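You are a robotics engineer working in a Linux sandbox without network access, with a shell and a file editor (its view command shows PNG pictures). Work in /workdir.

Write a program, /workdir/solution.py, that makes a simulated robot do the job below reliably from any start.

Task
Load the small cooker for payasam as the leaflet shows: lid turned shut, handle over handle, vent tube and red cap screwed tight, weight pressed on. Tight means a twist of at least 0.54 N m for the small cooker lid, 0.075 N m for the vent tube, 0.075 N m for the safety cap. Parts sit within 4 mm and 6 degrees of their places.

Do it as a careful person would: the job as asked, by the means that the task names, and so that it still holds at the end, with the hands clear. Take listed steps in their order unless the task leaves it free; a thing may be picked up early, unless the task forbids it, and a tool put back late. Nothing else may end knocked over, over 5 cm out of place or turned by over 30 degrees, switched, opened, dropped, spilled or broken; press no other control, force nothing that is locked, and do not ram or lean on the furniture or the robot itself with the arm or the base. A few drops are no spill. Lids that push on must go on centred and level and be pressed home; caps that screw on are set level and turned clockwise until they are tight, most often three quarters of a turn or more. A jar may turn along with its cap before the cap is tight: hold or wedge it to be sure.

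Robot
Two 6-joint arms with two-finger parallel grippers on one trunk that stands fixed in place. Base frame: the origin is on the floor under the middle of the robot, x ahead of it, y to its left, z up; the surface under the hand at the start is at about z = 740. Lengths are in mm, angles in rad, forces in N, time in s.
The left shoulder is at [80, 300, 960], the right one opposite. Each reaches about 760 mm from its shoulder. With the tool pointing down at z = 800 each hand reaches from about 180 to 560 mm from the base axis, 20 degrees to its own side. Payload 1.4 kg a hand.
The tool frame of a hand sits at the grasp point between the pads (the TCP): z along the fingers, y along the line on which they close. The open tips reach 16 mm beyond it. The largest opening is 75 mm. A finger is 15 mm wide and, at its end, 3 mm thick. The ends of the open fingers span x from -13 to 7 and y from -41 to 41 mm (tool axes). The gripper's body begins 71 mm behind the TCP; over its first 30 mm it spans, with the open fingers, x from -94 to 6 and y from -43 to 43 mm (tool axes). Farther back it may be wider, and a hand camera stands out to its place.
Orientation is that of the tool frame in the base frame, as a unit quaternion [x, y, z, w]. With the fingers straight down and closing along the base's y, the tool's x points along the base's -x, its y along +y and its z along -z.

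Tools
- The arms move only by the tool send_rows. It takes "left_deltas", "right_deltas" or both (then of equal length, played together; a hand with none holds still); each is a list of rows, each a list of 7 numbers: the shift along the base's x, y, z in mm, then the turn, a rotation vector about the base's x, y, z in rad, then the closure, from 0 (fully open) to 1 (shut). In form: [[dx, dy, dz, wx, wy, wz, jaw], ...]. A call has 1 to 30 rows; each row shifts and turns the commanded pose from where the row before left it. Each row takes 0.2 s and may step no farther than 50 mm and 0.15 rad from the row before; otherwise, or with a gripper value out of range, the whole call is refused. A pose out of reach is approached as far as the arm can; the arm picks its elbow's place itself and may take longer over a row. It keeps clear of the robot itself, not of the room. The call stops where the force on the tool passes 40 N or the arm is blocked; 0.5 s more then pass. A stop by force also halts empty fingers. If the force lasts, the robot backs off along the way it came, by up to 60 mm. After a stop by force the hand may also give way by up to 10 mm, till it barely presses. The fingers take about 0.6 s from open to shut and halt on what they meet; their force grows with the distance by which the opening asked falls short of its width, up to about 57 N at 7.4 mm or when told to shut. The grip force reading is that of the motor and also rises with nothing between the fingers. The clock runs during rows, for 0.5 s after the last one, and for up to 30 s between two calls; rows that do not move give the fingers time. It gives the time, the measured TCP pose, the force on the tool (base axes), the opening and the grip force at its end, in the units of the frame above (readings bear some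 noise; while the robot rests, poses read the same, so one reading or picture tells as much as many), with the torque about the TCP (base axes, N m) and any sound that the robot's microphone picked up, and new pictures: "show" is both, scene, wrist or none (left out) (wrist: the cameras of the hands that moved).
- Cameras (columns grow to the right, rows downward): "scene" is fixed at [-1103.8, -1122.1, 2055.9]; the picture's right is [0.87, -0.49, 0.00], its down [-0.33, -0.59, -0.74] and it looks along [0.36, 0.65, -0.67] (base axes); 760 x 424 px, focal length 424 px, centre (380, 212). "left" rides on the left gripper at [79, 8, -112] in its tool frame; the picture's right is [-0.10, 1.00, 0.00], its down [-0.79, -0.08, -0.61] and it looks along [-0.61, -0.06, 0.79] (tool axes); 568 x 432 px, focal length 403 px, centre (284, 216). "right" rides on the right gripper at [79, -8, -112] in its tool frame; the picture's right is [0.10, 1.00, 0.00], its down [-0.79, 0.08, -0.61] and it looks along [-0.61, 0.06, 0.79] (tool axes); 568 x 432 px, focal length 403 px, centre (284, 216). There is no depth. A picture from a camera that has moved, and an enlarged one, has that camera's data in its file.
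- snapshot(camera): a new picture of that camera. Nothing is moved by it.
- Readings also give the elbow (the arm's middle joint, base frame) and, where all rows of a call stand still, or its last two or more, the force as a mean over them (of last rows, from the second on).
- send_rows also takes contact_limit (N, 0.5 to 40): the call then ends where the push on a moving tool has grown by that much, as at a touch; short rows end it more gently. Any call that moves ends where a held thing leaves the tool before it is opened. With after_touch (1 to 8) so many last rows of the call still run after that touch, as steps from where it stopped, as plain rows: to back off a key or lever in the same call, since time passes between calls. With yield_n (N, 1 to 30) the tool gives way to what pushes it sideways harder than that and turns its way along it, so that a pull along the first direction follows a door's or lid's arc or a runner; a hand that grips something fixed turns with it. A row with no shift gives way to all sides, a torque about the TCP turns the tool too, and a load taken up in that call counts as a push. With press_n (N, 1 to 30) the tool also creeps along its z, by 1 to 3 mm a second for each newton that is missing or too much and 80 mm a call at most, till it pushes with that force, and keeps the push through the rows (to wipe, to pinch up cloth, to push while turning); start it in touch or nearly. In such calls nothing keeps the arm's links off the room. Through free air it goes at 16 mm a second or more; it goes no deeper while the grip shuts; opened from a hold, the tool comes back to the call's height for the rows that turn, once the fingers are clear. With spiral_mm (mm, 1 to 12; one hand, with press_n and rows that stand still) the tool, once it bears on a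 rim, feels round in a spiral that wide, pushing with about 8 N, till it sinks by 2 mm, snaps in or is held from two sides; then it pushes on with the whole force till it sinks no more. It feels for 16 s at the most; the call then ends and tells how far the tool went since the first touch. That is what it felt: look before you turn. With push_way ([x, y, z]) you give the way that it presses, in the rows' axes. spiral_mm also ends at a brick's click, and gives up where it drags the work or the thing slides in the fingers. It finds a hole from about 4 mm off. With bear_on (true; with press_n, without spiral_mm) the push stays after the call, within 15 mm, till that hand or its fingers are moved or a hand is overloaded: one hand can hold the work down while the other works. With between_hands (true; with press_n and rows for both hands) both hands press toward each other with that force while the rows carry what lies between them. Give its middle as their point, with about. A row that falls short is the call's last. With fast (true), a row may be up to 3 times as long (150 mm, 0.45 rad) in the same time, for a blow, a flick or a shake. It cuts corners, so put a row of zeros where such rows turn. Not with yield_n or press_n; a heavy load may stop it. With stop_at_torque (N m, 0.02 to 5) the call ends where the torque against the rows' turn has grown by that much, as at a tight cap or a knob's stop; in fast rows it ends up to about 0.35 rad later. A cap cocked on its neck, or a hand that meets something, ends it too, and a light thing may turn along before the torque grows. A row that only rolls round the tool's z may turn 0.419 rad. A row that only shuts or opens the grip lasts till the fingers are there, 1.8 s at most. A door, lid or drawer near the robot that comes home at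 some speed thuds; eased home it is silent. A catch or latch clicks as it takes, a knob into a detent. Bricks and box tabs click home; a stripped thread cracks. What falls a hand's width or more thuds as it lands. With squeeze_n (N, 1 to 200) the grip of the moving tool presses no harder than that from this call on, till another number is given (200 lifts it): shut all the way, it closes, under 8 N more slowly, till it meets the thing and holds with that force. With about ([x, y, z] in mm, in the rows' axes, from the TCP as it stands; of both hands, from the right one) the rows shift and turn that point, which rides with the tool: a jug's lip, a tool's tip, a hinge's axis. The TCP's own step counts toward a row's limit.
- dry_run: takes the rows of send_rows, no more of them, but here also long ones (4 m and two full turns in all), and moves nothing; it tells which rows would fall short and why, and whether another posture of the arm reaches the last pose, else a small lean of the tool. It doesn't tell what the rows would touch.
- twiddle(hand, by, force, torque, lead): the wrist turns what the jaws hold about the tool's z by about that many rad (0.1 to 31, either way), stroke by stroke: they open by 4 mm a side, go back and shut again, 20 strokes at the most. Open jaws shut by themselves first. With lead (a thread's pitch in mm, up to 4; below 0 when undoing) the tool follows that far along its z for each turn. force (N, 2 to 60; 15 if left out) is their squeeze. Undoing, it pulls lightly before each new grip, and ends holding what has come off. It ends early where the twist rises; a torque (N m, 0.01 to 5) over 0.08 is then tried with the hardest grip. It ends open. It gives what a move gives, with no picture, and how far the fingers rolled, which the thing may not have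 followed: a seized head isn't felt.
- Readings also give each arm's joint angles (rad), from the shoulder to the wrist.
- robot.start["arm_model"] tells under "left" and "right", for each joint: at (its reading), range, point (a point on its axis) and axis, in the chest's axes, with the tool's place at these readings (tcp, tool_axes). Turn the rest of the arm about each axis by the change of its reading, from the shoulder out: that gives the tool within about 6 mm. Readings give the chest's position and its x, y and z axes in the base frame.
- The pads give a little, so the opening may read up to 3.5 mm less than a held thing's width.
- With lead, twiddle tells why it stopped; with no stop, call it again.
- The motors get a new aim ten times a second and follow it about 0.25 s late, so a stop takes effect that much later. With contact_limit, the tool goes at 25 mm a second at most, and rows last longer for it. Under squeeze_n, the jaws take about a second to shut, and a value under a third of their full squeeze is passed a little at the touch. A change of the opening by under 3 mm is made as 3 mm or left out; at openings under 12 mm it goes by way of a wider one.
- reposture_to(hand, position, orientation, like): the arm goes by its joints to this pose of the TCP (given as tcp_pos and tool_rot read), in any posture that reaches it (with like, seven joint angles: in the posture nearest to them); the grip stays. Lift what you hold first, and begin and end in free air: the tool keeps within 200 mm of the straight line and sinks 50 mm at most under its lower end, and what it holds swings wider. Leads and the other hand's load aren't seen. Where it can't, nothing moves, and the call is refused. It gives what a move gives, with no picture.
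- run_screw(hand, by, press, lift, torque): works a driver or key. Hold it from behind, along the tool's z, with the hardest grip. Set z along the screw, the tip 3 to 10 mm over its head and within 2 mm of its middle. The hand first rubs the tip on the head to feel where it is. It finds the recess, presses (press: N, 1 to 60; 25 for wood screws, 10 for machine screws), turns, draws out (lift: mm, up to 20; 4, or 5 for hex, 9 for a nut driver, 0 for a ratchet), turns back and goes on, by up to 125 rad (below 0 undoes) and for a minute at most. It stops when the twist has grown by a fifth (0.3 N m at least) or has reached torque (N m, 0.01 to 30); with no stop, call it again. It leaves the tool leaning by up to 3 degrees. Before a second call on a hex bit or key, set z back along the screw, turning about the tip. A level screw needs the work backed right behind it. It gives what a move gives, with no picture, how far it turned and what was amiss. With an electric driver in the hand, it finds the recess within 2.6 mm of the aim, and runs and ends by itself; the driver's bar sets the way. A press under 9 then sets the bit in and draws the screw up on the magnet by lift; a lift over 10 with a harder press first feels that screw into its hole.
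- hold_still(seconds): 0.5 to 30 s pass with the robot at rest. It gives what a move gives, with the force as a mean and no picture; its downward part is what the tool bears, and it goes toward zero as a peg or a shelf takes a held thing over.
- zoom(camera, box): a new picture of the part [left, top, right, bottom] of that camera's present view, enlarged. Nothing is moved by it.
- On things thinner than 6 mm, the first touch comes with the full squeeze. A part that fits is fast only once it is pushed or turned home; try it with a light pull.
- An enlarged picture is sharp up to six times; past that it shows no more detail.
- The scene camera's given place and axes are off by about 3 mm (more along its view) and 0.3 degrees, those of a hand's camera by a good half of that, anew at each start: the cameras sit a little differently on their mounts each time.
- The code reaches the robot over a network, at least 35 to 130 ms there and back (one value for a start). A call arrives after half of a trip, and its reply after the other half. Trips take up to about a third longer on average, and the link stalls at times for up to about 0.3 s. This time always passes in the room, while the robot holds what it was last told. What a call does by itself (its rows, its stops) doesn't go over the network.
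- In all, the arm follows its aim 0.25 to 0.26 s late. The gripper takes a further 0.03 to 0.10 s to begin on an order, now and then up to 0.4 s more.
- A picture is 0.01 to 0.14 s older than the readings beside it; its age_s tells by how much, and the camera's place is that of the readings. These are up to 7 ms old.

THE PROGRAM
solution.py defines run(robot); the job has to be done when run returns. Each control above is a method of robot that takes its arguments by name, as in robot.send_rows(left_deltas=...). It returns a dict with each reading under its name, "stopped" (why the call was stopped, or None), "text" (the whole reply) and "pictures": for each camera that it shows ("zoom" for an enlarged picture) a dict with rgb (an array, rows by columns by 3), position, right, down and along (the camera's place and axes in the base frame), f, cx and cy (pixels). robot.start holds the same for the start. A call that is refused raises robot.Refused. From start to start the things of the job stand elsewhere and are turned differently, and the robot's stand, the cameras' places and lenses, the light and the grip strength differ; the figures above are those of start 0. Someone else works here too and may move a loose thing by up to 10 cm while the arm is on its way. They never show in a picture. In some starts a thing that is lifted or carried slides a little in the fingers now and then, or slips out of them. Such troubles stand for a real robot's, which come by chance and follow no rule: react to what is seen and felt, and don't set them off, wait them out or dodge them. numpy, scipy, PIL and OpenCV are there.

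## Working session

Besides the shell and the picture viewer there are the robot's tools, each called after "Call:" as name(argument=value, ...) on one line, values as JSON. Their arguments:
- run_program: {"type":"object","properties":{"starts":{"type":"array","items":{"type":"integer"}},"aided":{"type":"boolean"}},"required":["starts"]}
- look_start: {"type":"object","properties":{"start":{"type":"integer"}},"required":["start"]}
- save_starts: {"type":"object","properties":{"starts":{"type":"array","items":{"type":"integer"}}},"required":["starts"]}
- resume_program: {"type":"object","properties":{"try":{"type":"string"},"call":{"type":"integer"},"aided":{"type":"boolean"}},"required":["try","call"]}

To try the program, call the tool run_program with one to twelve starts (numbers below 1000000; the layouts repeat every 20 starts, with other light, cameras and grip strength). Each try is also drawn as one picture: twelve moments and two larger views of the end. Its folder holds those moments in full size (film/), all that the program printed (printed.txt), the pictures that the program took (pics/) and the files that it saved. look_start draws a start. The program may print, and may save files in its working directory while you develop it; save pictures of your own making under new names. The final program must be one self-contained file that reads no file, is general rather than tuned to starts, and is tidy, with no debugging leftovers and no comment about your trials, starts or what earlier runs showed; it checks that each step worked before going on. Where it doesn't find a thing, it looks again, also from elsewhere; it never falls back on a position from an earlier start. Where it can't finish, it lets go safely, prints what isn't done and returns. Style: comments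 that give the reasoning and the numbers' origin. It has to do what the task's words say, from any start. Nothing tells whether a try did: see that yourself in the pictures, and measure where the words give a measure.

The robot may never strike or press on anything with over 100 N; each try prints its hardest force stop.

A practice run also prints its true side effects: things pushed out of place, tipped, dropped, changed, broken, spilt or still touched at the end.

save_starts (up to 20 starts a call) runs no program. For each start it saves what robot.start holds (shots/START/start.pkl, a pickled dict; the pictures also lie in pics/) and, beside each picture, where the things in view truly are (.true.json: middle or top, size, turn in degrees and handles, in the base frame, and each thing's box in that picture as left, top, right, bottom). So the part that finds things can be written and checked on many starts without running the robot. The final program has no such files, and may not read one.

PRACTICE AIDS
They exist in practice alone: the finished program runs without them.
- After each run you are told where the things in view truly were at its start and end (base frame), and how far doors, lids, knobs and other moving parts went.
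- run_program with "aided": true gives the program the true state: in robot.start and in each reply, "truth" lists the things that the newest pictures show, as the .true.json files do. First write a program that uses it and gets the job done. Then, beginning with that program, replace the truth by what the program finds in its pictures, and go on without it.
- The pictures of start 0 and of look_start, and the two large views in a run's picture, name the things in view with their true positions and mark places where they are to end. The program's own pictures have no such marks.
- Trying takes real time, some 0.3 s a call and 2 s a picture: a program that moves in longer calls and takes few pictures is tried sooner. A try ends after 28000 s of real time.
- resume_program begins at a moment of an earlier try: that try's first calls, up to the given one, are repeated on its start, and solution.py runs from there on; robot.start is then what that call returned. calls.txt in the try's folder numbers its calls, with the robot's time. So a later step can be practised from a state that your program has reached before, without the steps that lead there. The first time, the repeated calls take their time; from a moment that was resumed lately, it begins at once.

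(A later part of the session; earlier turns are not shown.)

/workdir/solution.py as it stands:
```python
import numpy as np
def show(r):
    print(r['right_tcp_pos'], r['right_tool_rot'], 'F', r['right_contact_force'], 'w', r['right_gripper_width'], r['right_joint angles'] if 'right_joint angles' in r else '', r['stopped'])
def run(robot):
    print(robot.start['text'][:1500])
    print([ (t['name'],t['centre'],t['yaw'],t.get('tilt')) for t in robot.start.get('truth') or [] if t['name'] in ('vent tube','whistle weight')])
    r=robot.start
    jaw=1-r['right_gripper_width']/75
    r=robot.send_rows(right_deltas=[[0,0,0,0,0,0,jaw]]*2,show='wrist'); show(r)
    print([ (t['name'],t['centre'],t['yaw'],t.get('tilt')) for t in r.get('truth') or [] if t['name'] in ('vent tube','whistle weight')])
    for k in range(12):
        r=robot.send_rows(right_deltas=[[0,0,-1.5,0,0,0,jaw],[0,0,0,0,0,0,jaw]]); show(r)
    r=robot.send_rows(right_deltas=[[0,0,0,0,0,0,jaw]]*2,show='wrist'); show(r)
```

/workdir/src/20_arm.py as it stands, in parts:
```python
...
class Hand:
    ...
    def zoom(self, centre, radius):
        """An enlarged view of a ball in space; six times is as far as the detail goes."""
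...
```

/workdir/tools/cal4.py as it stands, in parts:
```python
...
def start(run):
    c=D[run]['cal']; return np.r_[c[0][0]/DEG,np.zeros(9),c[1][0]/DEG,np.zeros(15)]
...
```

Call:
resume_program(try="077_start250", call=660, aided=true)

```text
start 250: the program ran to its end; ended at 1424 s after 14 calls; force stops 0; side effects: small cooker right is still touched; picture: runs/079_start250/film.png
truly, at the start (base frame, mm): small cooker middle [403.0, -184.0, 801.0], turned 179.0 degrees; cooker grid middle [533.0, 13.0, 753.0], turned 89.0 degrees; dal pan middle [360.0, -365.0, 762.0], turned 90.0 degrees; jaggery pan middle [510.0, -365.0, 762.0], turned 90.0 degrees; pan cover middle [373.0, 17.0, 757.0], turned 89.0 degrees; rubber gasket middle [435.0, -605.0, 749.0], turned 90.0 degrees; small cooker lid middle [458.0, 212.0, 769.0], turned -91.0 degrees; vent tube middle [607.0, -310.0, 750.0], turned -49.0 degrees; safety cap middle [322.0, -577.0, 751.0], turned -7.0 degrees; whistle weight middle [361.0, -454.0, 756.0], turned 5.0 degrees; green tray middle [435.0, -505.0, 746.0], turned -90.0 degrees; green tray middle [456.0, 155.0, 746.0], turned -91.0 degrees
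truly, at the end (base frame, mm): small cooker middle [307.0, -123.0, 801.0], turned 143.0 degrees; cooker grid middle [340.0, -148.0, 753.0], turned 66.0 degrees; jaggery pan middle [342.0, -148.0, 805.0], turned 55.0 degrees; pan cover middle [341.0, -148.0, 829.0], turned 91.0 degrees; small cooker lid middle [303.0, -120.0, 877.0], turned 143.0 degrees; vent tube middle [440.0, -464.0, 752.0], turned 126.0 degrees; safety cap middle [322.0, -577.0, 751.0], turned -7.0 degrees; whistle weight middle [361.0, -452.0, 757.0], turned 94.0 degrees; green tray middle [435.0, -505.0, 746.0], turned -90.0 degrees; green tray middle [457.0, 155.0, 746.0], turned -91.0 degrees; cooker leaflet middle [747.0, -162.0, 873.0], turned -89.0 degrees
.592, 0.292, -0.211]
right_contact_force: [-0.2, -0.8, 6.9]
right_ft_torque: [-0.55, 0.35, 0.04]
right_gripper_width: 41.4
right_gripper_force: 0.0
right_joint angles: [-0.74, 1.19, 0.0, 1.143, 1.204, 0.934, 0.894]
right_elbow: [256.1, -479.1, 1058.1]
right joints allow a turn about the tool's z of: [1.047, -2.967]
chest position: [-0.1, 0.0, 960.0]
chest axes: [[1.0, 0.0, 0.0001], [0.0, 1.0, -0.0001], [-0.0001, 0.0001, 1.0]]
[('vent tube', [440.0, -464.0, 752.0], 126.0, 109), ('whistle weight', [361.0, -452.0, 757.0], 94.0, 90)]
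[430.3, -466.9, 770.1] [0.721, 0.592, 0.292, -0.211] F [-0.5, 0.9, 6.9] w 41.4 [-0.74, 1.19, 0.0, 1.143, 1.206, 0.934, 0.894] None
[('vent tube', [440.0, -464.0, 752.0], 126.0, 109), ('whistle weight', [361.0, -452.0, 757.0], 94.0, 90)]
[430.3, -466.7, 769.7] [0.721, 0.593, 0.292, -0.211] F [-0.8, 0.7, 8.4] w 41.0 [-0.74, 1.192, 0.0, 1.143, 1.204, 0.934, 0.894] None
[430.4, -466.3, 769.3] [0.721, 0.593, 0.292, -0.211] F [2.7, -3.4, 11.9] w 41.0 [-0.74, 1.192, 0.0, 1.143, 1.204, 0.934, 0.894] None
[430.2, -466.6, 769.0] [0.722, 0.591, 0.291, -0.211] F [-0.7, -0.5, 12.0] w 41.0 [-0.74, 1.194, 0.0, 1.141, 1.206, 0.934, 0.894] None
[430.2, -466.8, 768.8] [0.722, 0.591, 0.292, -0.212] F [0.4, -0.8, 13.2] w 41.0 [-0.74, 1.196, 0.0, 1.138, 1.208, 0.934, 0.894] None
[430.4, -466.7, 768.1] [0.722, 0.59, 0.291, -0.212] F [3.6, -4.7, 16.7] w 41.0 [-0.74, 1.197, 0.0, 1.138, 1.208, 0.934, 0.897] None
[430.5, -467.0, 767.8] [0.722, 0.59, 0.291, -0.214] F [1.3, -2.9, 17.0] w 41.0 [-0.74, 1.203, 0.0, 1.131, 1.211, 0.932, 0.897] None
[430.3, -467.5, 767.8] [0.723, 0.589, 0.292, -0.213] F [2.4, -4.2, 19.2] w 41.0 [-0.742, 1.203, 0.0, 1.133, 1.211, 0.932, 0.897] None
[430.2, -466.7, 767.4] [0.723, 0.588, 0.293, -0.214] F [3.3, -4.2, 20.0] w 41.0 [-0.742, 1.203, 0.0, 1.134, 1.21, 0.93, 0.897] None
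[430.3, -467.0, 767.3] [0.723, 0.588, 0.293, -0.214] F [2.0, -3.4, 20.2] w 41.0 [-0.742, 1.204, 0.0, 1.133, 1.21, 0.929, 0.897] None
[430.0, -466.1, 766.9] [0.723, 0.587, 0.293, -0.216] F [2.2, -4.4, 21.6] w 41.0 [-0.742, 1.204, 0.0, 1.136, 1.21, 0.929, 0.901] None
[430.4, -466.2, 766.5] [0.725, 0.584, 0.292, -0.219] F [2.1, -4.6, 22.9] w 41.0 [-0.742, 1.21, 0.0, 1.127, 1.215, 0.929, 0.906] None
[430.8, -466.3, 766.2] [0.725, 0.583, 0.292, -0.22] F [2.2, -3.7, 23.6] w 41.0 [-0.742, 1.213, 0.0, 1.124, 1.218, 0.929, 0.908] None
[430.9, -466.3, 766.3] [0.726, 0.582, 0.292, -0.22] F [2.1, -5.0, 24.6] w 41.0 [-0.742, 1.213, 0.0, 1.124, 1.218, 0.927, 0.909] None
```

```bash
cd /workdir && head -30 runs/079_start250/printed.txt | cut -c1-300; ls runs/079_start250/pics; cat src/45_space.py
```

```text
time: 1410.6
left_tcp_pos: [300.2, 397.5, 1005.0]
left_tool_rot: [0.015, 0.993, -0.007, 0.114]
left_contact_force: [-0.2, 0.2, 0.8]
left_ft_torque: [0.0, 0.0, 0.02]
left_gripper_width: 74.9
left_gripper_force: 0.0
left_joint angles: [-0.384, -0.08, 0.0, 1.787, 1.229, 1.47, -0.403]
left_elbow: [58.8, 299.9, 1223.0]
right_tcp_pos: [430.3, -466.9, 770.1]
right_tool_rot: [0.721, 0.592, 0.292, -0.211]
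right_contact_force: [-0.2, -0.8, 6.9]
right_ft_torque: [-0.55, 0.35, 0.04]
right_gripper_width: 41.4
right_gripper_force: 0.0
right_joint angles: [-0.74, 1.19, 0.0, 1.143, 1.204, 0.934, 0.894]
right_elbow: [256.1, -479.1, 1058.1]
right joints allow a turn about the tool's z of: [1.047, -2.967]
chest position: [-0.1, 0.0, 960.0]
chest axes: [[1.0, 0.0, 0.0001], [0.0, 1.0, -0.0001], [-0.0001, 0.0001, 1.0]]
[('vent tube', [440.0, -464.0, 752.0], 126.0, 109), ('whistle weight', [361.0, -452.0, 757.0], 94.0, 90)]
[430.3, -466.9, 770.1] [0.721, 0.592, 0.292, -0.211] F [-0.5, 0.9, 6.9] w 41.4 [-0.74, 1.19, 0.0, 1.143, 1.206, 0.934, 0.894] None
[('vent tube', [440.0, -464.0, 752.0], 126.0, 109), ('whistle weight', [361.0, -452.0, 757.0], 94.0, 90)]
[430.3, -466.7, 769.7] [0.721, 0.593, 0.292, -0.211] F [-0.8, 0.7, 8.4] w 41.0 [-0.74, 1.192, 0.0, 1.143, 1.204, 0.934, 0.894] None
[430.4, -466.3, 769.3] [0.721, 0.593, 0.292, -0.211] F [2.7, -3.4, 11.9] w 41.0 [-0.74, 1.192, 0.0, 1.143, 1.204, 0.934, 0.894] None
[430.2, -466.6, 769.0] [0.722, 0.591, 0.291, -0.211] F [-0.7, -0.5, 12.0] w 41.0 [-0.74, 1.194, 0.0, 1.141, 1.206, 0.934, 0.894] None
[430.2, -466.8, 768.8] [0.722, 0.591, 0.292, -0.212] F [0.4, -0.8, 13.2] w 41.0 [-0.74, 1.196, 0.0, 1.138, 1.208, 0.934, 0.894] None
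[430.4, -466.7, 768.1] [0.722, 0.59, 0.291, -0.212] F [3.6, -4.7, 16.7] w 41.0 [-0.74, 1.197, 0.0, 1.138, 1.208, 0.934, 0.897] None
[430.5, -467.0, 767.8] [0.722, 0.59, 0.291, -0.214] F [1.3, -2.9, 17.0] w 41.0 [-0.74, 1.203, 0.0, 1.131, 1.211, 0.932, 0.897] None
[430.3, -467.5, 767.8] [0.723, 0.589, 0.292, -0.213] F [2.4, -4.2, 19.2] w 41.0 [-0.742, 1.203, 0.0, 1.133, 1.211, 0.932, 0.897] None
721_right.json
721_right.png
734_right.json
734_right.png


# ---------------------------------------------------------------- the room that things and hands take

class Ring:
    """A solid of revolution about z between two radii and two heights."""

    def __init__(self, inner, outer, bottom, top, x=0.0):
        self.inner, self.outer, self.bottom, self.top = inner or -outer, outer, bottom, top
        self.foot = np.array([x, 0.0, 0.0])

    def beyond(self, p):
        radius = norm((p - self.foot)[..., :2])
        return np.stack([np.maximum(self.inner - radius, radius - self.outer),
                         np.maximum(self.bottom - p[..., 2], p[..., 2] - self.top)], -1)

    def corners(self):
        return np.concatenate([ring(self.outer, z, 20)[:, 0] + self.foot for z in (self.bottom, self.top)])


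class Box:
    def __init__(self, xs, ys, zs):
        self.low, self.high = np.array([xs, ys, zs], float).T

    def beyond(self, p):
        return np.maximum(self.low - p, p - self.high)

    def corners(self):
        return np.stack(grid_of(*(np.linspace(a, b, int((b - a) / 25) + 2) for a, b in zip(self.low, self.high))), 1)


def distance(solids, T, points):
    """Signed distance of points from solids that stand at the pose T."""
    local = apply(inv(T), points)
    return np.min([norm(np.maximum(d, 0)) + np.minimum(d.max(-1), 0) for d in (s.beyond(local) for s in solids)], 0)


def hand_balls(opening):
    """The hand as balls (x, y, z, radius) in the tool frame.

    A finger is a wedge from its tip to the gripper's body; its faces are sampled without a radius.
    The rest follows the task's figures and the other hand's pictures.
    """
    balls = []
    for z, back, front in [(16.4, -3, 5), (13, -8, 6.5)] + [(z, z - 22, 6.5) for z in range(9, -72, -8)]:
        for x in np.linspace(back, front, int((front - back) / 14) + 2):
            for y in opening / 2 + np.array([0, max(3, 4.7 - 0.3 * z)]):
                balls += [(x, y, z, 0), (x, -y, z, 0)]
    for x, y, z in zip(*grid_of(np.linspace(-91, 3, 7), np.linspace(-40, 40, 6), (-74, -86, -98))):
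        if x in (-91, 3) or abs(y) == 40 or z == -74:
            balls.append((x, y, z, 3))
    return np.array(balls + [(-44, 0, -130, 45), (82, 0, -120, 28), (45, 0, -130, 18), (10, 0, -130, 18)])


class Thing:
    """A part with the room it takes. Its frame has the origin in the middle of its underside."""

    def __init__(self, name, solids, T=None):
        self.name, self.solids, self.T = name, solids, T
        self.corners = np.concatenate([solid.corners() for solid in solids])

    @property
    def place(self):
        return self.T[:3, 3]

    @property
    def yaw(self):
        return bearing(self.T[:3, 0])


ROOMY = 30.0  # more clearance than this is not worth telling apart
# The table, and the robot's own platform, trunk and shoulders as dry_run outlines them.
PLATFORM = 165.0
FIXTURES = [Thing("table", [Box((0, 1200), (-1200, 1200), (640, TABLE))], at()),
            Thing("robot", [Box((-100, PLATFORM), (-478, 478), (700, 873)), Box((-100, 80), (-100, 100), (700, 1600))], at()),
            *(Thing("shoulder", [Ring(0, 52, -110, 50)], pose(p=point)) for point in SHOULDER.values())]
# Where a hand waits. Pointing straight down at this height, its wrist would be at its stop.
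PARKED = {side: pose(Ry(-15 * DEG) @ DOWN, (300, y, 1010)) for side, y in (("left", 400), ("right", -430))}


def arm_balls(hand, q):
    elbow, pitch, wrist = links(hand.side, q)
    return np.stack([wrist] + [pitch + (elbow - pitch) * share for share in (0, 0.25, 0.5, 0.75, 1)], -2)


def clearance(hand, poses, things, opening=None, load=None):
    """For each tool pose the least distance of arm, hand and load from the things.

    load holds the points of a carried thing in the tool frame.
    """
    balls = hand_balls(hand.width if opening is None else opening)
    if load is not None:
        balls = np.vstack([balls, np.pad(load, ((0, 0), (0, 1)))])
    flat = poses.reshape(-1, 4, 4)
    points = np.concatenate([apply(flat, balls[:, :3]), arm_balls(hand, hand.joints_for(flat))], 1)
    radii = np.concatenate([balls[:, 3], np.full(6, 45.0)])
    least = np.full(len(flat), ROOMY)
    low, high = (points - radii[:, None]).min(1) - ROOMY, (points + radii[:, None]).max(1) + ROOMY
    for thing in things + FIXTURES:
        corners = apply(thing.T, thing.corners)
        near = ((low < corners.max(0)) & (high > corners.min(0))).all(1)
        if near.any():
            least[near] = np.minimum(least[near], (distance(thing.solids, thing.T, points[near]) - radii).min(1))
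    return least.reshape(poses.shape[:-2])


def arm_things(hand):
    """An arm where it is now, as obstacles for the other."""
    places = np.vstack([arm_balls(hand, hand.joints), apply(hand.tool, [[-5, 0, -25], [-44, 0, -90], [70, 0, -120]])])
    return [Thing("arm", [Ring(0, 55, -55, 55)], pose(hand.tool[:3, :3], place)) for place in places]


def hidden_by(things):
    """A test of which points of a shape lie behind the things."""
    def hidden(view, points):
        sight, blocked = unit(view.eye - points), np.zeros(len(points), bool)
        for thing in things:
            # Each line of sight is tried over the stretch where it is at the thing's height.
            heights = apply(thing.T, thing.corners)[:, 2]
            low, high = (np.maximum((z - points[:, 2]) / np.maximum(sight[:, 2], 0.1), 4) for z in (heights.min(), heights.max()))
            ray = points + sight * np.linspace(low, high, 60)[..., None]
            blocked |= distance(thing.solids, thing.T, ray).min(0) < 0.5
        return blocked
    return hidden


def merit(hand, ways, things, need, ample=10.0, **grip):
    """How good each of the ways (a stack of pose sequences) is: 1 for ample room and reach, -inf if it fails."""
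    margin = hand.margin(ways).min(-1)
    room = np.full(margin.shape, -np.inf)
    reached = margin > 0.04
    if reached.any():
        room[reached] = clearance(hand, ways[reached], things, **grip).min(-1)
    good = 0.4 * np.minimum(margin / 0.25, 1) + 0.6 * np.minimum((room - need) / (ample - need), 1)
    return np.where(room >= need, good, -np.inf)


def by_joints(hand, A, B):
    a, b = hand.joints_for(A), hand.joints_for(B)
    n = int(np.abs(b - a).max() / 0.07) + 1
    return hand.tool_at(a + (b - a) * np.arange(1, n + 1)[:, None] / n)


def lifted(hand, T, z):
    """T raised to the height z and drawn in toward the shoulder as far as the reach demands."""
    inward = unit((SHOULDER[hand.side] - T[:3, 3]) * [1, 1, 0])
    options = shifted(raised(T, max(0, z - T[2, 3])), inward * np.arange(0, 300, 15)[:, None])
    reached = hand.margin(options) > 0.06
    return options[reached.argmax()] if reached.any() else T


def route(hand, goal, things, load=None, upright=None):
    """Legs of a free way from the present pose to goal.

    upright is a direction in the tool frame that has to keep pointing up. Long ways lead over the
    cooker's height where they can, since things may have been moved since they were seen.
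    """
    start, things = hand.tool, things + arm_things(hand.rig.other(hand))
    ends = np.array([start, goal])
    at_ends = clearance(hand, ends, things, load=load).min() - 1, hand.margin(ends).min() - 0.01

    def fits(leg, need, margin):
        return (hand.margin(leg).min() > margin and clearance(hand, leg, things, load=load).min() >= need
                and (upright is None or angle_between(leg[:, :3, :3] @ upright, UP).max() < 25 * DEG))

    def aside(T):
        """T stepped aside to where there is most room to rise, as from under the cooker's flange."""
        options = shifted(T, 35 * heading(np.arange(8) * np.pi / 4))
        room = np.min([clearance(hand, raised(options, height), things, load=load) for height in range(0, 121, 30)], 0)
        return options[np.where(hand.margin(options) > 0.04, room, -np.inf).argmax()]

    def detours():
        if norm(gap(start, goal)[0]) < 130:
            yield []
        for z in (915, 960, 1010):
            up, over = lifted(hand, start, z), lifted(hand, goal, z)
            yield from ([up, over], [raised(start, 25), up, over, raised(goal, 25)], [up], [over])
        yield []
        for out, back in (aside(start), goal), (start, aside(goal)), (aside(start), aside(goal)):
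            yield from ([out, lifted(hand, out, z), lifted(hand, back, z), back] for z in (915, 960, 1010))
        yield from ([lifted(hand, start, z), PARKED[hand.side], lifted(hand, goal, z)] for z in (915, 1010, 0))

    for wanted in np.minimum([(22, 0.05), (22, 0.01), (4, 0.01)], at_ends):  # room in mm, and margin of the joints
        for stops in detours():
            legs = []
            for A, B in zip([start] + stops, stops + [goal]):
                legs.append(next((leg for leg in (line(A, B, 25.0, 0.08), by_joints(hand, A, B)) if fits(leg, *wanted)), None))
                if legs[-1] is None:
                    break
            else:
                return legs
    raise Trouble(f"no free way for the {hand.side} hand")
```

View /workdir/runs/079_start250/film.png

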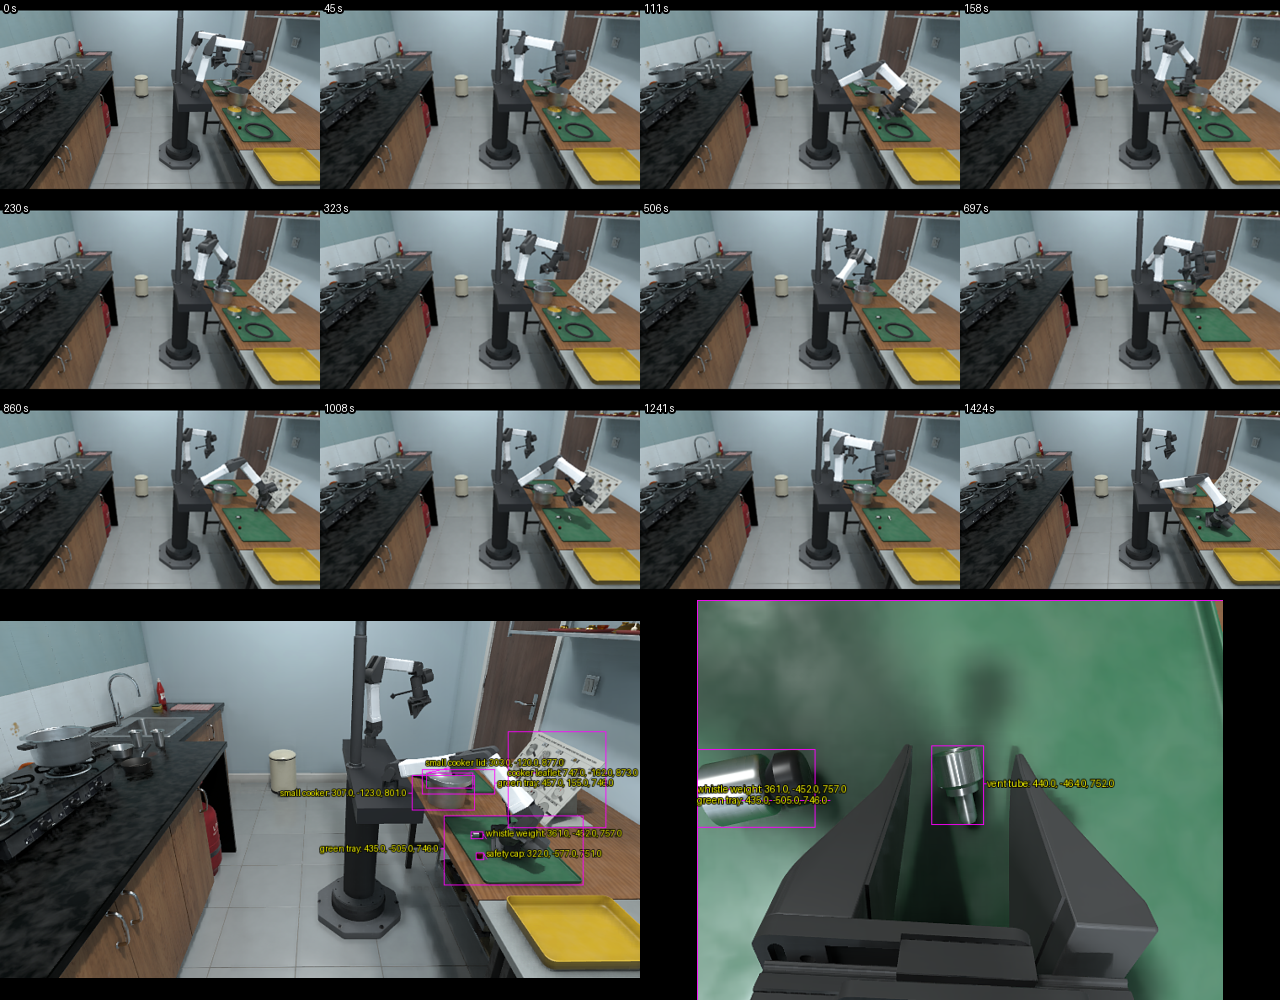

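```bash
cd /workdir && cat src/*.py > solution.py; grep -n "def " src/80_steps.py; sed -n '/# ---.*small\|def on_post/,$p' src/80_steps.py | head -20; sed -n 36,74p src/80_steps.py; cat src/90_run.py
```

```text
15:    def __init__(self, seat, within, push, lean=0, wall=None, droop=0, drift=0):
19:    def grasps(self, tilts):
44:    def __init__(self, x, tip, seat, beneath, waist):
52:def stroke(way):
57:def strain(places):
65:    def __init__(self, robot):
76:    def station(self):
88:    def draw_near(self):
101:            def ends(hand, grasp):
124:    def aim(self, part):
130:    def put_in(self, part):
134:        def seats(hand, grasp):
159:    def landing(self, plan):
169:    def inspect(self, part, view):
182:    def rides(self, part):
194:    def sits_right(self, part, grace):
202:    def dip(self, hand, part, goal, opening):
220:    def take_out(self, plan):
237:    def nudge(self, part, way, lag):
261:    def load(self, part):
283:    def lid_seat(self, turn):
286:    def see_lid(self):
290:        def on_cooker(view):
310:    def lid_is_seated(self):
319:    def apart(self):
323:    def see_handles(self, hand):
330:        def score(T):
340:    def put_lid_on(self):
350:        def seat(hand, grasp):
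375:    def put_lid_aside(self):
378:    def over_handles(self, plan, height):
387:    def swing_lid(self, turn):
405:    def squeeze_handles(self, lean):
438:    def reseat_lid(self):
448:    def close_lid(self):
470:    def seat(self, part):
474:    def sweep(self, hand, part, grasp):
483:    def post_shape(self, part):
487:    def on_post(self, part, view):
505:    def is_on(self, part, view):
513:    def slip_on(self, part):
517:        def starts(hand, grasp):
554:    def bring(self, part):
566:    def twist(self, hand, part, angle):
577:    def reach_round(self, part):
593:    def start_thread(self, part):
604:    def wind(self, part, hand, grasp):
629:    def screw_on(self, part):
643:    def press_on(self, part):
    def on_post(self, part, view):
        """How far over its seat a small part sits on its post, or None if it is not there. Notes its place.

        That height is read off the edges that show beneath the part, which takes a view from aslant.
        """
        post, seat = POSTS[part.name], self.seat(part)
        close = view.hand.zoom(seat + UP * (part.height - post.seat) / 2, 36)
        found = fit(part.shape, [close], pose(p=seat + UP * 2), (2.5, 2.5, 3), (3, 3, 0), grain=0.25)
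        bare = fit(self.post_shape(part), [close], pose(p=seat - UP * post.seat), (2.5, 2.5, 2), grain=0.25)
        if not (is_red(close, found) if part.face == "red" else borne_out(found, max(0.3, bare.support))):
            return None
        self.table.put(self.lid, shifted(self.lid.T, (found.place - seat) * [0.7, 0.7, 0]))
        part.T = pose(p=self.seat(part))
        edges = np.concatenate([ring(radius, z - post.seat, 1.0) for radius, z in post.beneath])
        edges = edges[edges[:, 0, :2] @ unit((close.eye - seat)[:2]) > 4]
        seated, _ = best_of(edges, raised(found.T, -np.arange(0, post.tip - post.seat - 4.5, 0.25)[:, None]), [close], 0.1)
        return found.place[2] - seated[2, 3]

    def is_on(self, part, view):
        """Whether a small part is on its post. Where a view of the lid leaves that post out, it takes another."""


class Post:
    """What a small part goes onto: its place x along the lid, and the heights over the boss there of its tip
    and of the part's seat. beneath are the edges (radius, height) that still show under the part.
    waist is where the part is held when it lies.
    """

    def __init__(self, x, tip, seat, beneath, waist):
        self.x, self.tip, self.seat, self.beneath, self.waist = x, tip, seat, beneath, waist


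POSTS = {"vent tube": Post(0, 9, 0, [(10.4, 0), (10.4, -2)], 9), "red cap": Post(OUTER_STUD, 9, 0, [(10.4, 0)], 8),
         "weight": Post(0, 32, 18, [(10, 13), (10, 0), (10.4, -2)], 14)}


def stroke(way):
    """The angle of a stroke along poses 5 degrees apart; the wrist rolls by little more than 200 degrees."""
    return np.clip(5 * len(way) - 5, 5, 200) * DEG


def strain(places):
    """How far the arms have to stretch to a cooker at the places. The right one needs more in hand, for the screws."""
    return np.maximum(norm((places - SHOULDER["left"])[..., :2]) - 100, norm((places - SHOULDER["right"])[..., :2]))


class Job:
    """The steps of the job. Each can be begun again after trouble, and returns only when it sees its work done."""

    def __init__(self, robot):
        self.rig = Rig(robot)
        self.table = Table(self.rig)
        self.handler = Handler(self.table)
        self.cooker, *self.layers, self.lid, self.vent, self.cap, self.weight = self.table.parts
        self.plans = {}    # for each layer, the plan by which it was put in
        self.misses = []   # for each time that the jaggery pan rode on the rim below, the direction of its low side
        self.stops = []    # for each squeeze since the lid was set on, how far short of the cooker's handle it stopped

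    # ------------------------------------------------------------ the cooker's place


# ---------------------------------------------------------------- the run

TRIES = 6


def attempt(job, step, *arguments):
    """Does a step and tells whether it worked. After trouble it lets go and begins again, with a fresh look.

    A picture with next to nothing in it can make a fit fail in its numbers, which is trouble like any other.
    """
    for count in range(TRIES + 2):  # the last rounds only let go
        try:
            if count:
                job.handler.let_go()
            if count >= TRIES:
                break
            if count in (2, 4) and job.table.top is not None:
                job.table.look_round()
            step(*arguments)
            return True
        except (Trouble, job.rig.robot.Refused, ValueError, IndexError, cv2.error) as trouble:
            print(f"Trouble: {trouble}.")
            job.table.shun()
    return False


def run(robot):
    job = Job(robot)
    steps = [("find the parts", job.table.survey),
             *((f"put the {part.name} in place", job.load, part) for part in job.layers),
             ("turn the lid shut", job.close_lid),
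             ("screw on the vent tube", job.screw_on, job.vent),
             ("screw on the red cap", job.screw_on, job.cap),
             ("press on the weight", job.press_on, job.weight),
             ("take the hands clear", job.table.park, *job.rig.hands)]
    while steps and attempt(job, *steps[0][1:]):
        steps.pop(0)
    print("Not done: " + "; ".join(step[0] for step in steps) + "." if steps else "Done.")
```

```bash
cd /workdir && sed -n '468,486p;504,658p' src/80_steps.py; sed -n 60,78p src/55_finding.py; sed -n 142,168p src/55_finding.py; sed -n 120,154p src/50_parts.py
```

```text
    # ------------------------------------------------------------ vent tube, cap and weight

    def seat(self, part):
        post = POSTS[part.name]
        return apply(self.lid.T, [post.x, 0, BOSS_TOP + post.seat])

    def sweep(self, hand, part, grasp):
        """The longest run of tool poses, 5 degrees apart and clockwise, that hold a part on its post with a grasp."""
        seat = self.seat(part)
        poses = pose(Rz(bearing(seat - SHOULDER[hand.side]) - np.arange(-130, 131, 5) * DEG), seat) @ grasp.G
        good = (hand.margin(raised(poses, 5)) > 0.07) & (clearance(hand, poses, self.table.things(part), 38) > -1.5)
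        run = max((k[good[k]] for k in np.split(np.arange(len(good)), np.nonzero(~good)[0])), key=len)
        # It has to begin where the hand can come down from above.
        return poses[run[np.cumsum(hand.margin(raised(poses[run], HOVER)) > 0.04) > 0]]

    def post_shape(self, part):
        """The shape of what a part goes onto, with its origin on the boss."""
        return self.vent.shape if part is self.weight else STUD


    def is_on(self, part, view):
        """Whether a small part is on its post. Where a view of the lid leaves that post out, it takes another."""
        if not view.sees(self.seat(part) + part.corners).all():
            view = self.table.look_at(self.seat(part), 220, 20 * DEG)
            if not (view and self.table.measure(self.lid, view, aslant=True)):
                raise Trouble(f"the place of the {part.name} is out of sight")
        return self.on_post(part, view) is not None

    def slip_on(self, part):
        """Takes an upright part and slips it over its post. Gives the plan by which it is still held, or None."""
        table, handler, post = self.table, self.handler, POSTS[part.name]

        def starts(hand, grasp):
            """A screw is set on with the wrist wound back. The tool is tilted only where it would not reach otherwise."""
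            poses = self.sweep(hand, part, grasp)
            to_go = np.arange(len(poses), 0, -1) * 5 * DEG
            if len(poses) < 12:
                return at()[None], np.inf
            return poses @ inv(grasp.G), 0.0 if part is self.weight else 0.3 * np.maximum(220 * DEG - to_go, 0)

        plan = handler.plan(part, top_grasps(part), starts, need=-2)
        if plan is None:
            return handler.bring_closer(part, top_grasps(part, (-24, -12, 0, 15, 30, 42), 10, (0, 3, 6)))
        hand, hover = plan.hand, UP * (post.tip - post.seat + 2.5 * part.radius)  # from there the post's tip shows
        yaw = (plan.place @ inv(plan.grasp.G))[:3, :3]
        handler.fetch(plan)
        handler.carry(hand, shifted(plan.place, hover))
        for phase in range(4):
            hand.settle(pose(yaw, self.seat(part) + hover) @ plan.grasp.G, 1.0, 2)
            if not table.measure(self.lid, hand.look(), aslant=True):
                raise Trouble("the cooker is not where it was")
            close = hand.zoom(self.seat(part) + 0.75 * hover, 32)
            handler.regard(close)
            foot = self.seat(part) - UP * post.seat
            found = fit(self.post_shape(part), [close], pose(p=foot), (2, 2, 0.3), hidden=hidden_by([part]), grain=0.25)
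            if borne_out(found, 0.3):  # where glare hides the post, the lid's outline has to do
                foot = found.place
            over = pose(swing(part.T[:3, 2], UP) @ part.T[:3, :3], foot + UP * (post.tip + 2)) @ plan.G
            # The hole leaves 1 mm of play and lets the part sink 5 mm; failing that, it is sought round about.
            for offset in (np.zeros(3), *(1.5 * heading(np.arange(3) * 2.1 + phase))):
                lower(hand, shifted(over, offset))
                hand.settle(shifted(over, offset), 0.6, 3)
                hand.sink(7)
                if hand.tool[2, 3] < over[2, 3] - 4.6:
                    handler.check_grip()
                    return plan
                hand.sink(-10)
        raise Trouble(f"the {part.name} does not find its place")

    def bring(self, part):
        """Gets a small part from wherever it lies onto its post. Gives the plan by which it is still held."""
        for _ in range(6):
            self.table.locate(part)
            if part.T[2, 2] < 0.9:
                self.handler.stand_up(part, POSTS[part.name].waist)
                continue
            plan = self.slip_on(part)
            if plan:
                return plan
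        raise Trouble(f"the {part.name} can't be brought to its place")

    def twist(self, hand, part, angle):
        """Turns the hand clockwise about the part's post, lets go and rolls back."""
        start, count = hand.tool, int(angle / (8 * DEG)) + 1
        way = [turned(start, -UP * angle * k / count, self.seat(part)) for k in range(1, count + 1)]
        hand.follow([*way, way[-1]], stop_at_torque=0.45)
        torque = hand.read("ft_torque")[2]
        hand.open_to(2 * part.radius + 18)
        done = int(norm(gap(start, hand.tool)[1]) / angle * count) if angle < np.pi else count
        hand.follow([*way[:done][::-2], start, start])
        return torque

    def reach_round(self, part):
        """Puts the open fingers round a part that is on its post. Gives the hand and its grasp."""
        table = self.table
        options = [(hand, grasp) for hand in self.rig.hands for grasp in top_grasps(part)]
        hand, grasp = max(options, key=lambda option: len(self.sweep(option[0], part, option[1])) - 30 * option[1].cost)
        if len(self.sweep(hand, part, grasp)) < 12:
            raise Trouble(f"no hand can reach the {part.name}")
        table.park(self.rig.other(hand))
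        hand.open_to(2 * part.radius + 18)
        table.go(hand, raised(self.sweep(hand, part, grasp)[0], HOVER))
        if not table.measure(self.lid, hand.look(), aslant=True):
            raise Trouble("the cooker is not where it was")
        if lower(hand, raised(self.sweep(hand, part, grasp)[0], 3)) > 4:
            raise Trouble(f"the fingers don't get round the {part.name}")
        return hand, grasp

    def start_thread(self, part):
        """Brings a part to its stud and gives it a first stroke, pressing lightly. Gives the hand and its grasp."""
        plan = self.bring(part)
        hand, way = plan.hand, self.sweep(plan.hand, part, plan.grasp)
        self.handler.held = self.table.carried = None
        part.T = pose(p=self.seat(part))
        hand.sink(2)
        self.twist(hand, part, stroke(way[np.abs(way - hand.tool)[:, :3, :3].sum((1, 2)).argmin():]))
        hand.sink(-2)
        return hand, plan.grasp

    def wind(self, part, hand, grasp):
        """Screws a part down till it sinks no more, and ends with a short stroke in a hard grip.

        A stroke takes it down by 0.7 mm. Held with 8 N, it slips in the fingers once it is on its seat.
        Gives by how much the last stroke's twist passed that of the others, which shows the wrist's own friction.
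        """
        before, twists = np.inf, []
        for count in range(16):
            height = self.on_post(part, hand.look())
            if height is None:
                raise Trouble(f"the {part.name} is no longer on its stud")
            down, before = before - 0.4 < height < 1.5, height
            way = raised(self.sweep(hand, part, grasp), min(height, 4))
            hand.settle(way[0], 0.8, 3)
            if abs(hand.grip(200 if down else 8 if count < 8 else 12) - 2 * part.radius) > 4:
                raise Trouble(f"the fingers did not close on the {part.name} as they should")
            if height > 3.5:  # the thread has not caught yet
                hand.sink(2)
            twists.append(self.twist(hand, part, 40 * DEG if down else stroke(way)))
            if down:
                self.table.put(self.lid, turned(self.lid.T, -UP * 12 * DEG, part.place))
                self.handler.rise(hand, 60)
                return twists[-1] - np.mean(twists[:-1])
        raise Trouble(f"the {part.name} does not screw down")

    def screw_on(self, part):
        """Screws the vent tube or the cap on.

        It is tight when the twist has grown by 0.12 N m, well over what is asked, or has turned the whole cooker along.
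        """
        for _ in range(4):
            there = self.is_on(part, self.draw_near())
            yaw = self.lid.yaw
            twist = self.wind(part, *(self.reach_round(part) if there else self.start_thread(part)))
            if self.is_on(part, self.table.locate(self.lid)) and (twist > 0.12 or wrap(yaw - self.lid.yaw) > 6 * DEG):
                self.table.loaded.append(part)
                return
        raise Trouble(f"the {part.name} does not get tight")

    def press_on(self, part):
        """Presses the weight onto the vent tube. Such a fit takes up to 25 N."""
        for _ in range(3):
            hand = self.reach_round(part)[0] if self.is_on(part, self.draw_near()) else self.bring(part).hand
            self.handler.held = self.table.carried = None
            part.T = pose(p=self.seat(part))
            hand.grip()
            hand.send(hand.rest(15), press_n=28, push_way=[0, 0, -1])
            hand.sink(-4)
            hand.open_to(2 * part.radius + 18)
            height = self.on_post(part, hand.look())
            self.handler.rise(hand, 60)
            if height is not None and height < 1.5:
                self.table.loaded.append(part)
                return
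        raise Trouble("the weight does not go home")


def looks_like(part, view, top):
    """Whether the face under the middle of a rim is the part's. The grid is told by its holes when it is fitted."""
    return part.face in (None, "holed") or face_of(view, top - UP * 6) == part.face


def is_red(view, found):
    """Whether the inside of a fitted shape is as red as only the cap is."""
    return found.count > 0 and np.median(sample(view.greenness(), view.project((found.points + found.points.mean(0)) / 2))) < -0.4


def best_of(edges, poses, views, blur_mm, measure=View.agreement):
    """The one of the poses at which the edges lie best on those in the views, and its score."""
    points, tangents = apply(poses, edges[:, 0]), edges[:, 1] @ poses[:, :3, :3].swapaxes(1, 2)
    score = sum(measure(view, points, tangents, blur_mm).mean(1) for view in views)
    return poses[score.argmax()], score.max()




def find_small(part, view, near, floor):
    """The fit of a small part that stands or lies within some 20 mm of the place near, or None.

    On other things the steel parts' shapes reach a support of 0.46. The cap shows few edges, but nothing else is red.
    """
    shifts = np.stack(grid_of(np.arange(-21, 22, 1.5), np.arange(-21, 22, 1.5), 0), 1)
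    centre = pose(p=near * [1, 1, 0] + UP * (floor + part.radius))
    lying = [T @ pose(Ry(tilt * DEG)) @ at(z=-0.35 * part.height) for T in centre @ SPIN for tilt in part.lies]
    guesses = [best_of(part.shape(apply(inv(T), view.eye))[::2], shifted(T, shifts), [view], 1.0, View.closeness)
               for T in [raised(centre, -part.radius), *lying]]
    guesses = guesses[:1] + sorted(guesses[1:], key=lambda guess: -guess[1])[:3 + len(part.lies)]
    found = max((fit_part(part, view, T, (1.5, 1.5, 3), (3, 3, 5), apply(T, UP * part.height / 2)) for T, _ in guesses),
                key=lambda found: found.support)
    if not borne_out(found, 0.25 if part.face == "red" else 0.5):
        return None
    return found if is_red(view, found) == (part.face == "red") else None


def resting(part, T, eye, floor):
    """A small part's fitted pose, moved along the line of sight till it rests on the floor; its y axis lies level."""
    middle, axis = apply(T, UP * part.height / 2), T[:3, 2] if T[2, 2] < 0.9 else UP
    R = Rz(bearing(axis)) @ Ry(angle_between(axis, UP))
    height = floor - ((part.corners - UP * part.height / 2) @ R.T)[:, 2].min()
    return pose(R, middle + (middle - eye) * (height - middle[2]) / (middle - eye)[2]) @ at(z=-part.height / 2)


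def make_parts():
    def pan(name, face):
        return Part(name, [Ring(52, 54.5, 5, 36), Ring(0, 54, 0, 24)], rims((53.7, 36, 0), (51.2, 36, 0), (54.2, 5, 1)),
                    [(53.7, 36), (51.2, 36)], face)

    def stud(x):
        return [Ring(0, 10, 0, BOSS_TOP, x), Ring(0, 4, 0, STUD_TOP, x)]

    def vent(k):
        return lathe([(10 * k, 0), (10 * k, 13), (7 * k, 15), (7 * k, 18), (4 * k, 18.9), (4 * k, 30.4), (2.75, 32)],
                     [(10 * k, 0), (5, 0), (10 * k, 13), (7 * k, 15), (7 * k, 18), (2.75, 32), (1.3, 32)])

    def weight(k):
        body = [(12.45 * k, 0), (12.45 * k, 19.4), (11.1 * k, 20.95)]
        return lathe([*body, (6.3, 21), (11.35, 25.9), (11.35, 32), (10.8, 34), (8.8, 34.9)], body[::2])

    return (
        Part("cooker", [Ring(COOKER_BORE, 89, 118, COOKER_RIM), Ring(COOKER_BORE, 78, 0, COOKER_RIM), Ring(0, 78, 0, 4),
                        Box((78, 190), (-15, 15), (85, 100)), Box((-105, -78), (-25, 25), (85, 102))],
             cooker_shape, [(COOKER_BORE, COOKER_RIM), (87, COOKER_RIM)]),
        Part("grid", [Ring(57, 60, 9, 18), Ring(0, 60, 9, 12), Ring(0, 52, 0, 9)],
             rims((60, 18, 0), (57, 18, 0), (60, 9, 1), (57, 12, -1)), [(60, 18), (57, 18)], "holed"),
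        pan("dal pan", "yellow"),
        pan("jaggery pan", "brown"),
        Part("pan cover", [Ring(0, 56, 0, 10), Ring(0, 30, 0, 12), Ring(0, 10, 12, 26)],
             rims((56.3, 9, 0), (9.9, 23.6, 0)), [(56.3, 9)], face="plain"),
        Part("gasket", [Ring(70, 85, 5, 10.5), Ring(70, 73, 0, 5)],
             rims((85, 10.5, -1), (85, 6, 1), (70, 10.5, 1), (70.2, 0, -1)), [(85, 10.5), (70, 10.5)]),
        Part("lid", [Ring(0, 93, 0, 18), Ring(0, 75, 0, 28), Ring(0, 45, 0, 36), *stud(0), *stud(OUTER_STUD),
                     Box((93, 190), (-15, 15), (3, 17))], lid_shape, [(93, LID_EDGE)], "plain"),
        Part("vent tube", [Ring(0, 10, 0, 13), Ring(0, 7, 13, 18), Ring(0, 4, 18, 32)], vent(1),
             lies=(74, 90, 109), slim=vent(0.86)),
        Part("red cap", [Ring(0, 10, 0, 15)], lathe([(10, 0), (10, 12.5), (9, 15)], [(10, 0), (9, 15)]), face="red"),
        Part("weight", [Ring(0, 12.5, 0, 21), Ring(0, 11.4, 21, 35)], weight(1), lies=(76, 90, 104), slim=weight(0.86)))
```

```bash
cd /workdir && awk '$1>=600' runs/077_start233/calls.txt | awk '{printf "%s:%s%s ", $1, substr($4,1,1), ($4=="zoom"?"":sprintf("%.1f",$2-p)); p=$2}' | fold -w 200; sed -n 203,263p src/60_table.py
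```

```text
600:s1283.7 601:s0.8 602:s2.8 603:s0.8 604:s2.8 605:s0.8 606:s6.6 607:s1.8 608:s0.7 609:s2.4 610:s0.8 611:s3.6 612:s0.8 613:s5.0 614:s0.8 615:s2.8 616:s1.0 617:s2.0 618:s0.8 619:s3.2 620:s0.8 621:s3.4
 622:s0.7 623:s5.6 624:s0.8 625:s2.6 626:s0.8 627:s2.8 628:s0.8 629:s2.9 630:s0.8 631:s3.4 632:s0.8 633:s3.2 634:s4.9 635:s4.6 636:s0.8 637:z 638:s4.4 639:s6.1 640:s0.8 641:z 642:s3.5 643:s5.6 644:s0.
8 645:s2.0 646:s1.6 647:s1.2 648:s1.1 649:s0.8 650:z 651:s1.7 652:s1.0 653:s1.8 654:s0.8 655:s1.2 656:s5.4 657:s0.8 658:z 659:s3.5 660:s6.3 661:s0.8 662:s1.9 663:s1.6 664:s1.4 665:s1.2 666:s0.8 667:z 
668:s1.7 669:s6.6 670:s2.2 671:s0.8 672:s1.9 673:s0.8 674:s5.8 675:s0.8 676:s2.8 677:s0.8 678:s2.8 679:s0.8 680:s6.6 681:s1.8 682:s0.8 683:s2.4 684:s0.8 685:s3.4 686:s1.0 687:s5.0 688:s0.8 689:s2.8 69
0:s1.0 691:s1.9 692:s0.8 693:s3.2 694:s0.8 695:s3.3 696:s0.8 697:s5.6 698:s0.8 699:s2.4 700:s0.8 701:s2.8 702:s0.8 703:s2.8 704:s0.8 705:s3.2 706:s0.8 707:s3.2 708:s4.8 709:s4.6 710:s0.8 711:z 712:s4.
4 713:s6.7 714:s1.1 715:s0.8 716:s1.2 717:s6.6 718:s4.2 719:s0.8 720:z 721:s3.5 722:s6.7 723:s5.2 724:s0.7 725:s2.0 726:s1.6 727:s1.3 728:s1.2 729:s0.8 730:z 731:s1.2 732:s1.0 733:s1.1 734:s2.4 735:s6
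.0 736:s1.0 737:s6.2 738:s0.8 739:z 740:s1.3 741:s1.0 742:s1.4 743:s2.4 744:s0.9 745:s2.0 746:s2.4 747:s1.1 748:s1.8 749:s0.7 750:s1.5 751:s6.6 752:s4.2 753:s0.8 754:z 755:s1.1 756:s6.6 757:s4.2 758:s
0.8 759:z 760:s1.1 761:s6.6 762:s1.2 763:s0.8 764:z 765:s17.6 766:s3.0 767:s0.8 768:z 769:s1.6 770:s0.8 771:z 772:s1.9 773:s1.4 774:s1.2 775:s2.3 776:s2.0 777:s5.9 778:s1.9 779:s1.4 780:s1.3 781:s1.9 
782:s0.9 783:s2.2 784:s1.5 785:s6.0 786:s0.8 787:z 788:s5.9 789:s4.0 790:s0.8 791:z 792:s1.7 793:s0.9 794:s1.0 795:s0.8 796:z 797:s1.8 798:s1.4 799:s1.4 800:s2.0 801:s2.0 802:s6.0 803:s1.8 804:s1.6 80
5:s1.4 806:s1.4 807:s1.0 808:s2.2 809:s1.1 810:s4.6 811:s0.8 812:z 813:s4.6 814:s3.1 815:s0.7 816:z 817:s1.4 818:s0.9 819:s1.0 820:s0.8 821:z 822:s1.7 823:s1.4 824:s1.2 825:s2.4 826:s2.0 827:s6.6 828:
s3.0 829:s1.0 830:s0.8 831:z 832:s1.4 833:s1.4 834:s1.6 835:s1.1 836:s1.1 837:s1.0 838:s1.0 839:s1.6 840:s1.2 841:s3.6 842:s1.4 843:s1.1 844:s0.8 845:z 846:s2.6 847:s5.6     def fit_large(self, part, view, shifts, tilt, aslant):
        """The best fit of a large part that may lean by tilt. In a view that is aslant a handle is too vague to go by."""
        hidden, fits = hidden_by(self.screens(part)), []
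        for shape in [part.shape, self.covered_shape] if part is self.cooker and self.cover in self.loaded else [part.shape]:
            if part.handled and not aslant:
                fits.append(fit_turned(shape, view, part.T, shifts, (tilt, tilt, 3), part.middle, hidden))
            else:
                fits.append(fit_part(part, view, part.T, shifts, (tilt, tilt, 0), part.middle, hidden, without_handle(shape)))
        # A shape that is mostly hidden may fit by chance, so of those that fit well the one with more edges in view counts.
        return max(fits, key=lambda found: (borne_out(found, 0.5, points=40), found.support * found.count))

    def measure(self, part, view, spread=6.0, aslant=False):
        """Corrects the pose of a part that rests near where it is thought to be. Tells whether it is there."""
        part = self.outermost(part)
        if part.small:
            lying = part.T[2, 2] < 0.9
            view = view.hand.zoom(part.middle, 22 + 1.5 * spread)
            found = fit_part(part, view, part.T, (spread, spread, 2), (2 * lying, 2 * lying, 6 * lying), part.middle)
        else:
            found = self.fit_large(part, view, (spread, spread, 3), 0, aslant)
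            if part is not self.cooker and part not in self.loaded:
                # What has been dropped may rest askew on a tray's rim.
                askew = self.fit_large(part, view, (spread, spread, 5), 5, aslant)
                if borne_out(askew) and (askew.support > found.support + 0.15 or part.T[2, 2] < np.cos(2 * DEG)):
                    part.T = askew.T
                    return True
        if not borne_out(found, 0.22 if part.small else FOUND):  # the hand's shadow dims a small part's edges
            return False
        # The part's height is known from what it rests on, so what the fit finds amiss there is the arm's own error.
        error = apply(found.T @ inv(part.T), part.middle)[2] - part.middle[2]
        if found.support > 0.6:
            view.hand.correct_height(0.7 * error)
            view.update()
        self.put(part, raised(found.T, -error))
        return True

    def look_over(self, part):
        """A view that takes in a whole large part, handle and all."""
        return self.look_at(apply(part.T, [35 * part.handled, 0, part.circles[0][1]]), 150 + 1.5 * part.radius)

    def locate(self, part):
        """Finds a part anew: first round the place where it was, then anywhere on the table. Gives a view of a large one."""
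        if part.small:
            last, part.T = None if part.T is None else part.middle, None
            if last is not None and not self.identify([part], last):
                self.spot_small(list(filter(None, [self.look_at(last, 280)])))
            if part.T is None:
                self.spot_small(self.overview())
            if part.T is not None:
                return None
        else:
            part = self.outermost(part)
            for near in (True, True, False, False):
                view = part.T is not None and self.look_over(part)
                if view and self.measure(part, view):
                    return view
                self.shun()
                close_by = near and view and self.spot_large(part, [view], True)
                if not (close_by or self.spot_large(part, self.overview(), True)):
                    break
        raise Trouble(f"the {part.name} is nowhere to be seen")
```

View /workdir/runs/077_start233/film.png

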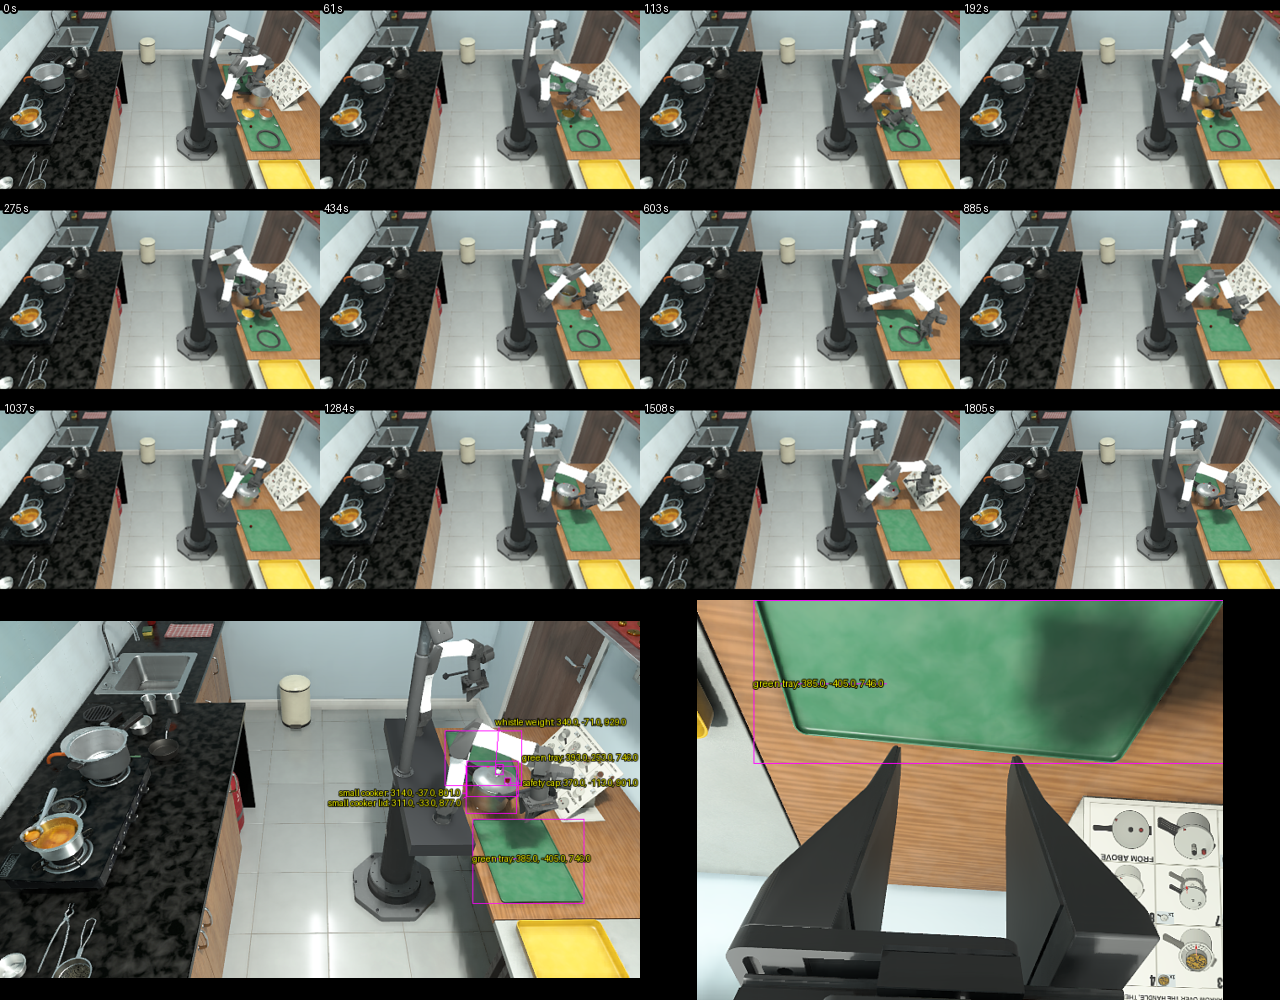

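```bash
cd /workdir && cat > exp/probe233.py <<'EOF'
import numpy as np, pickle
def run(robot):
    r=robot.start
    print([ (t['name'],t['centre'],t['yaw'],t.get('tilt')) for t in robot.start.get('truth') or [] if t['name'] in ('vent tube','safety cap','small cooker lid')])
    print(r['right_tcp_pos'], r['right_tool_rot'], r['right_gripper_width'])
    a=robot.snapshot(camera='right')
    z=robot.zoom(camera='right',box=[284-130,175-98,284+130,175+98])
    pickle.dump((r,a,z),open('probe.pkl','wb'))
EOF
cp exp/probe233.py solution.py
```

```text
(no output)
```

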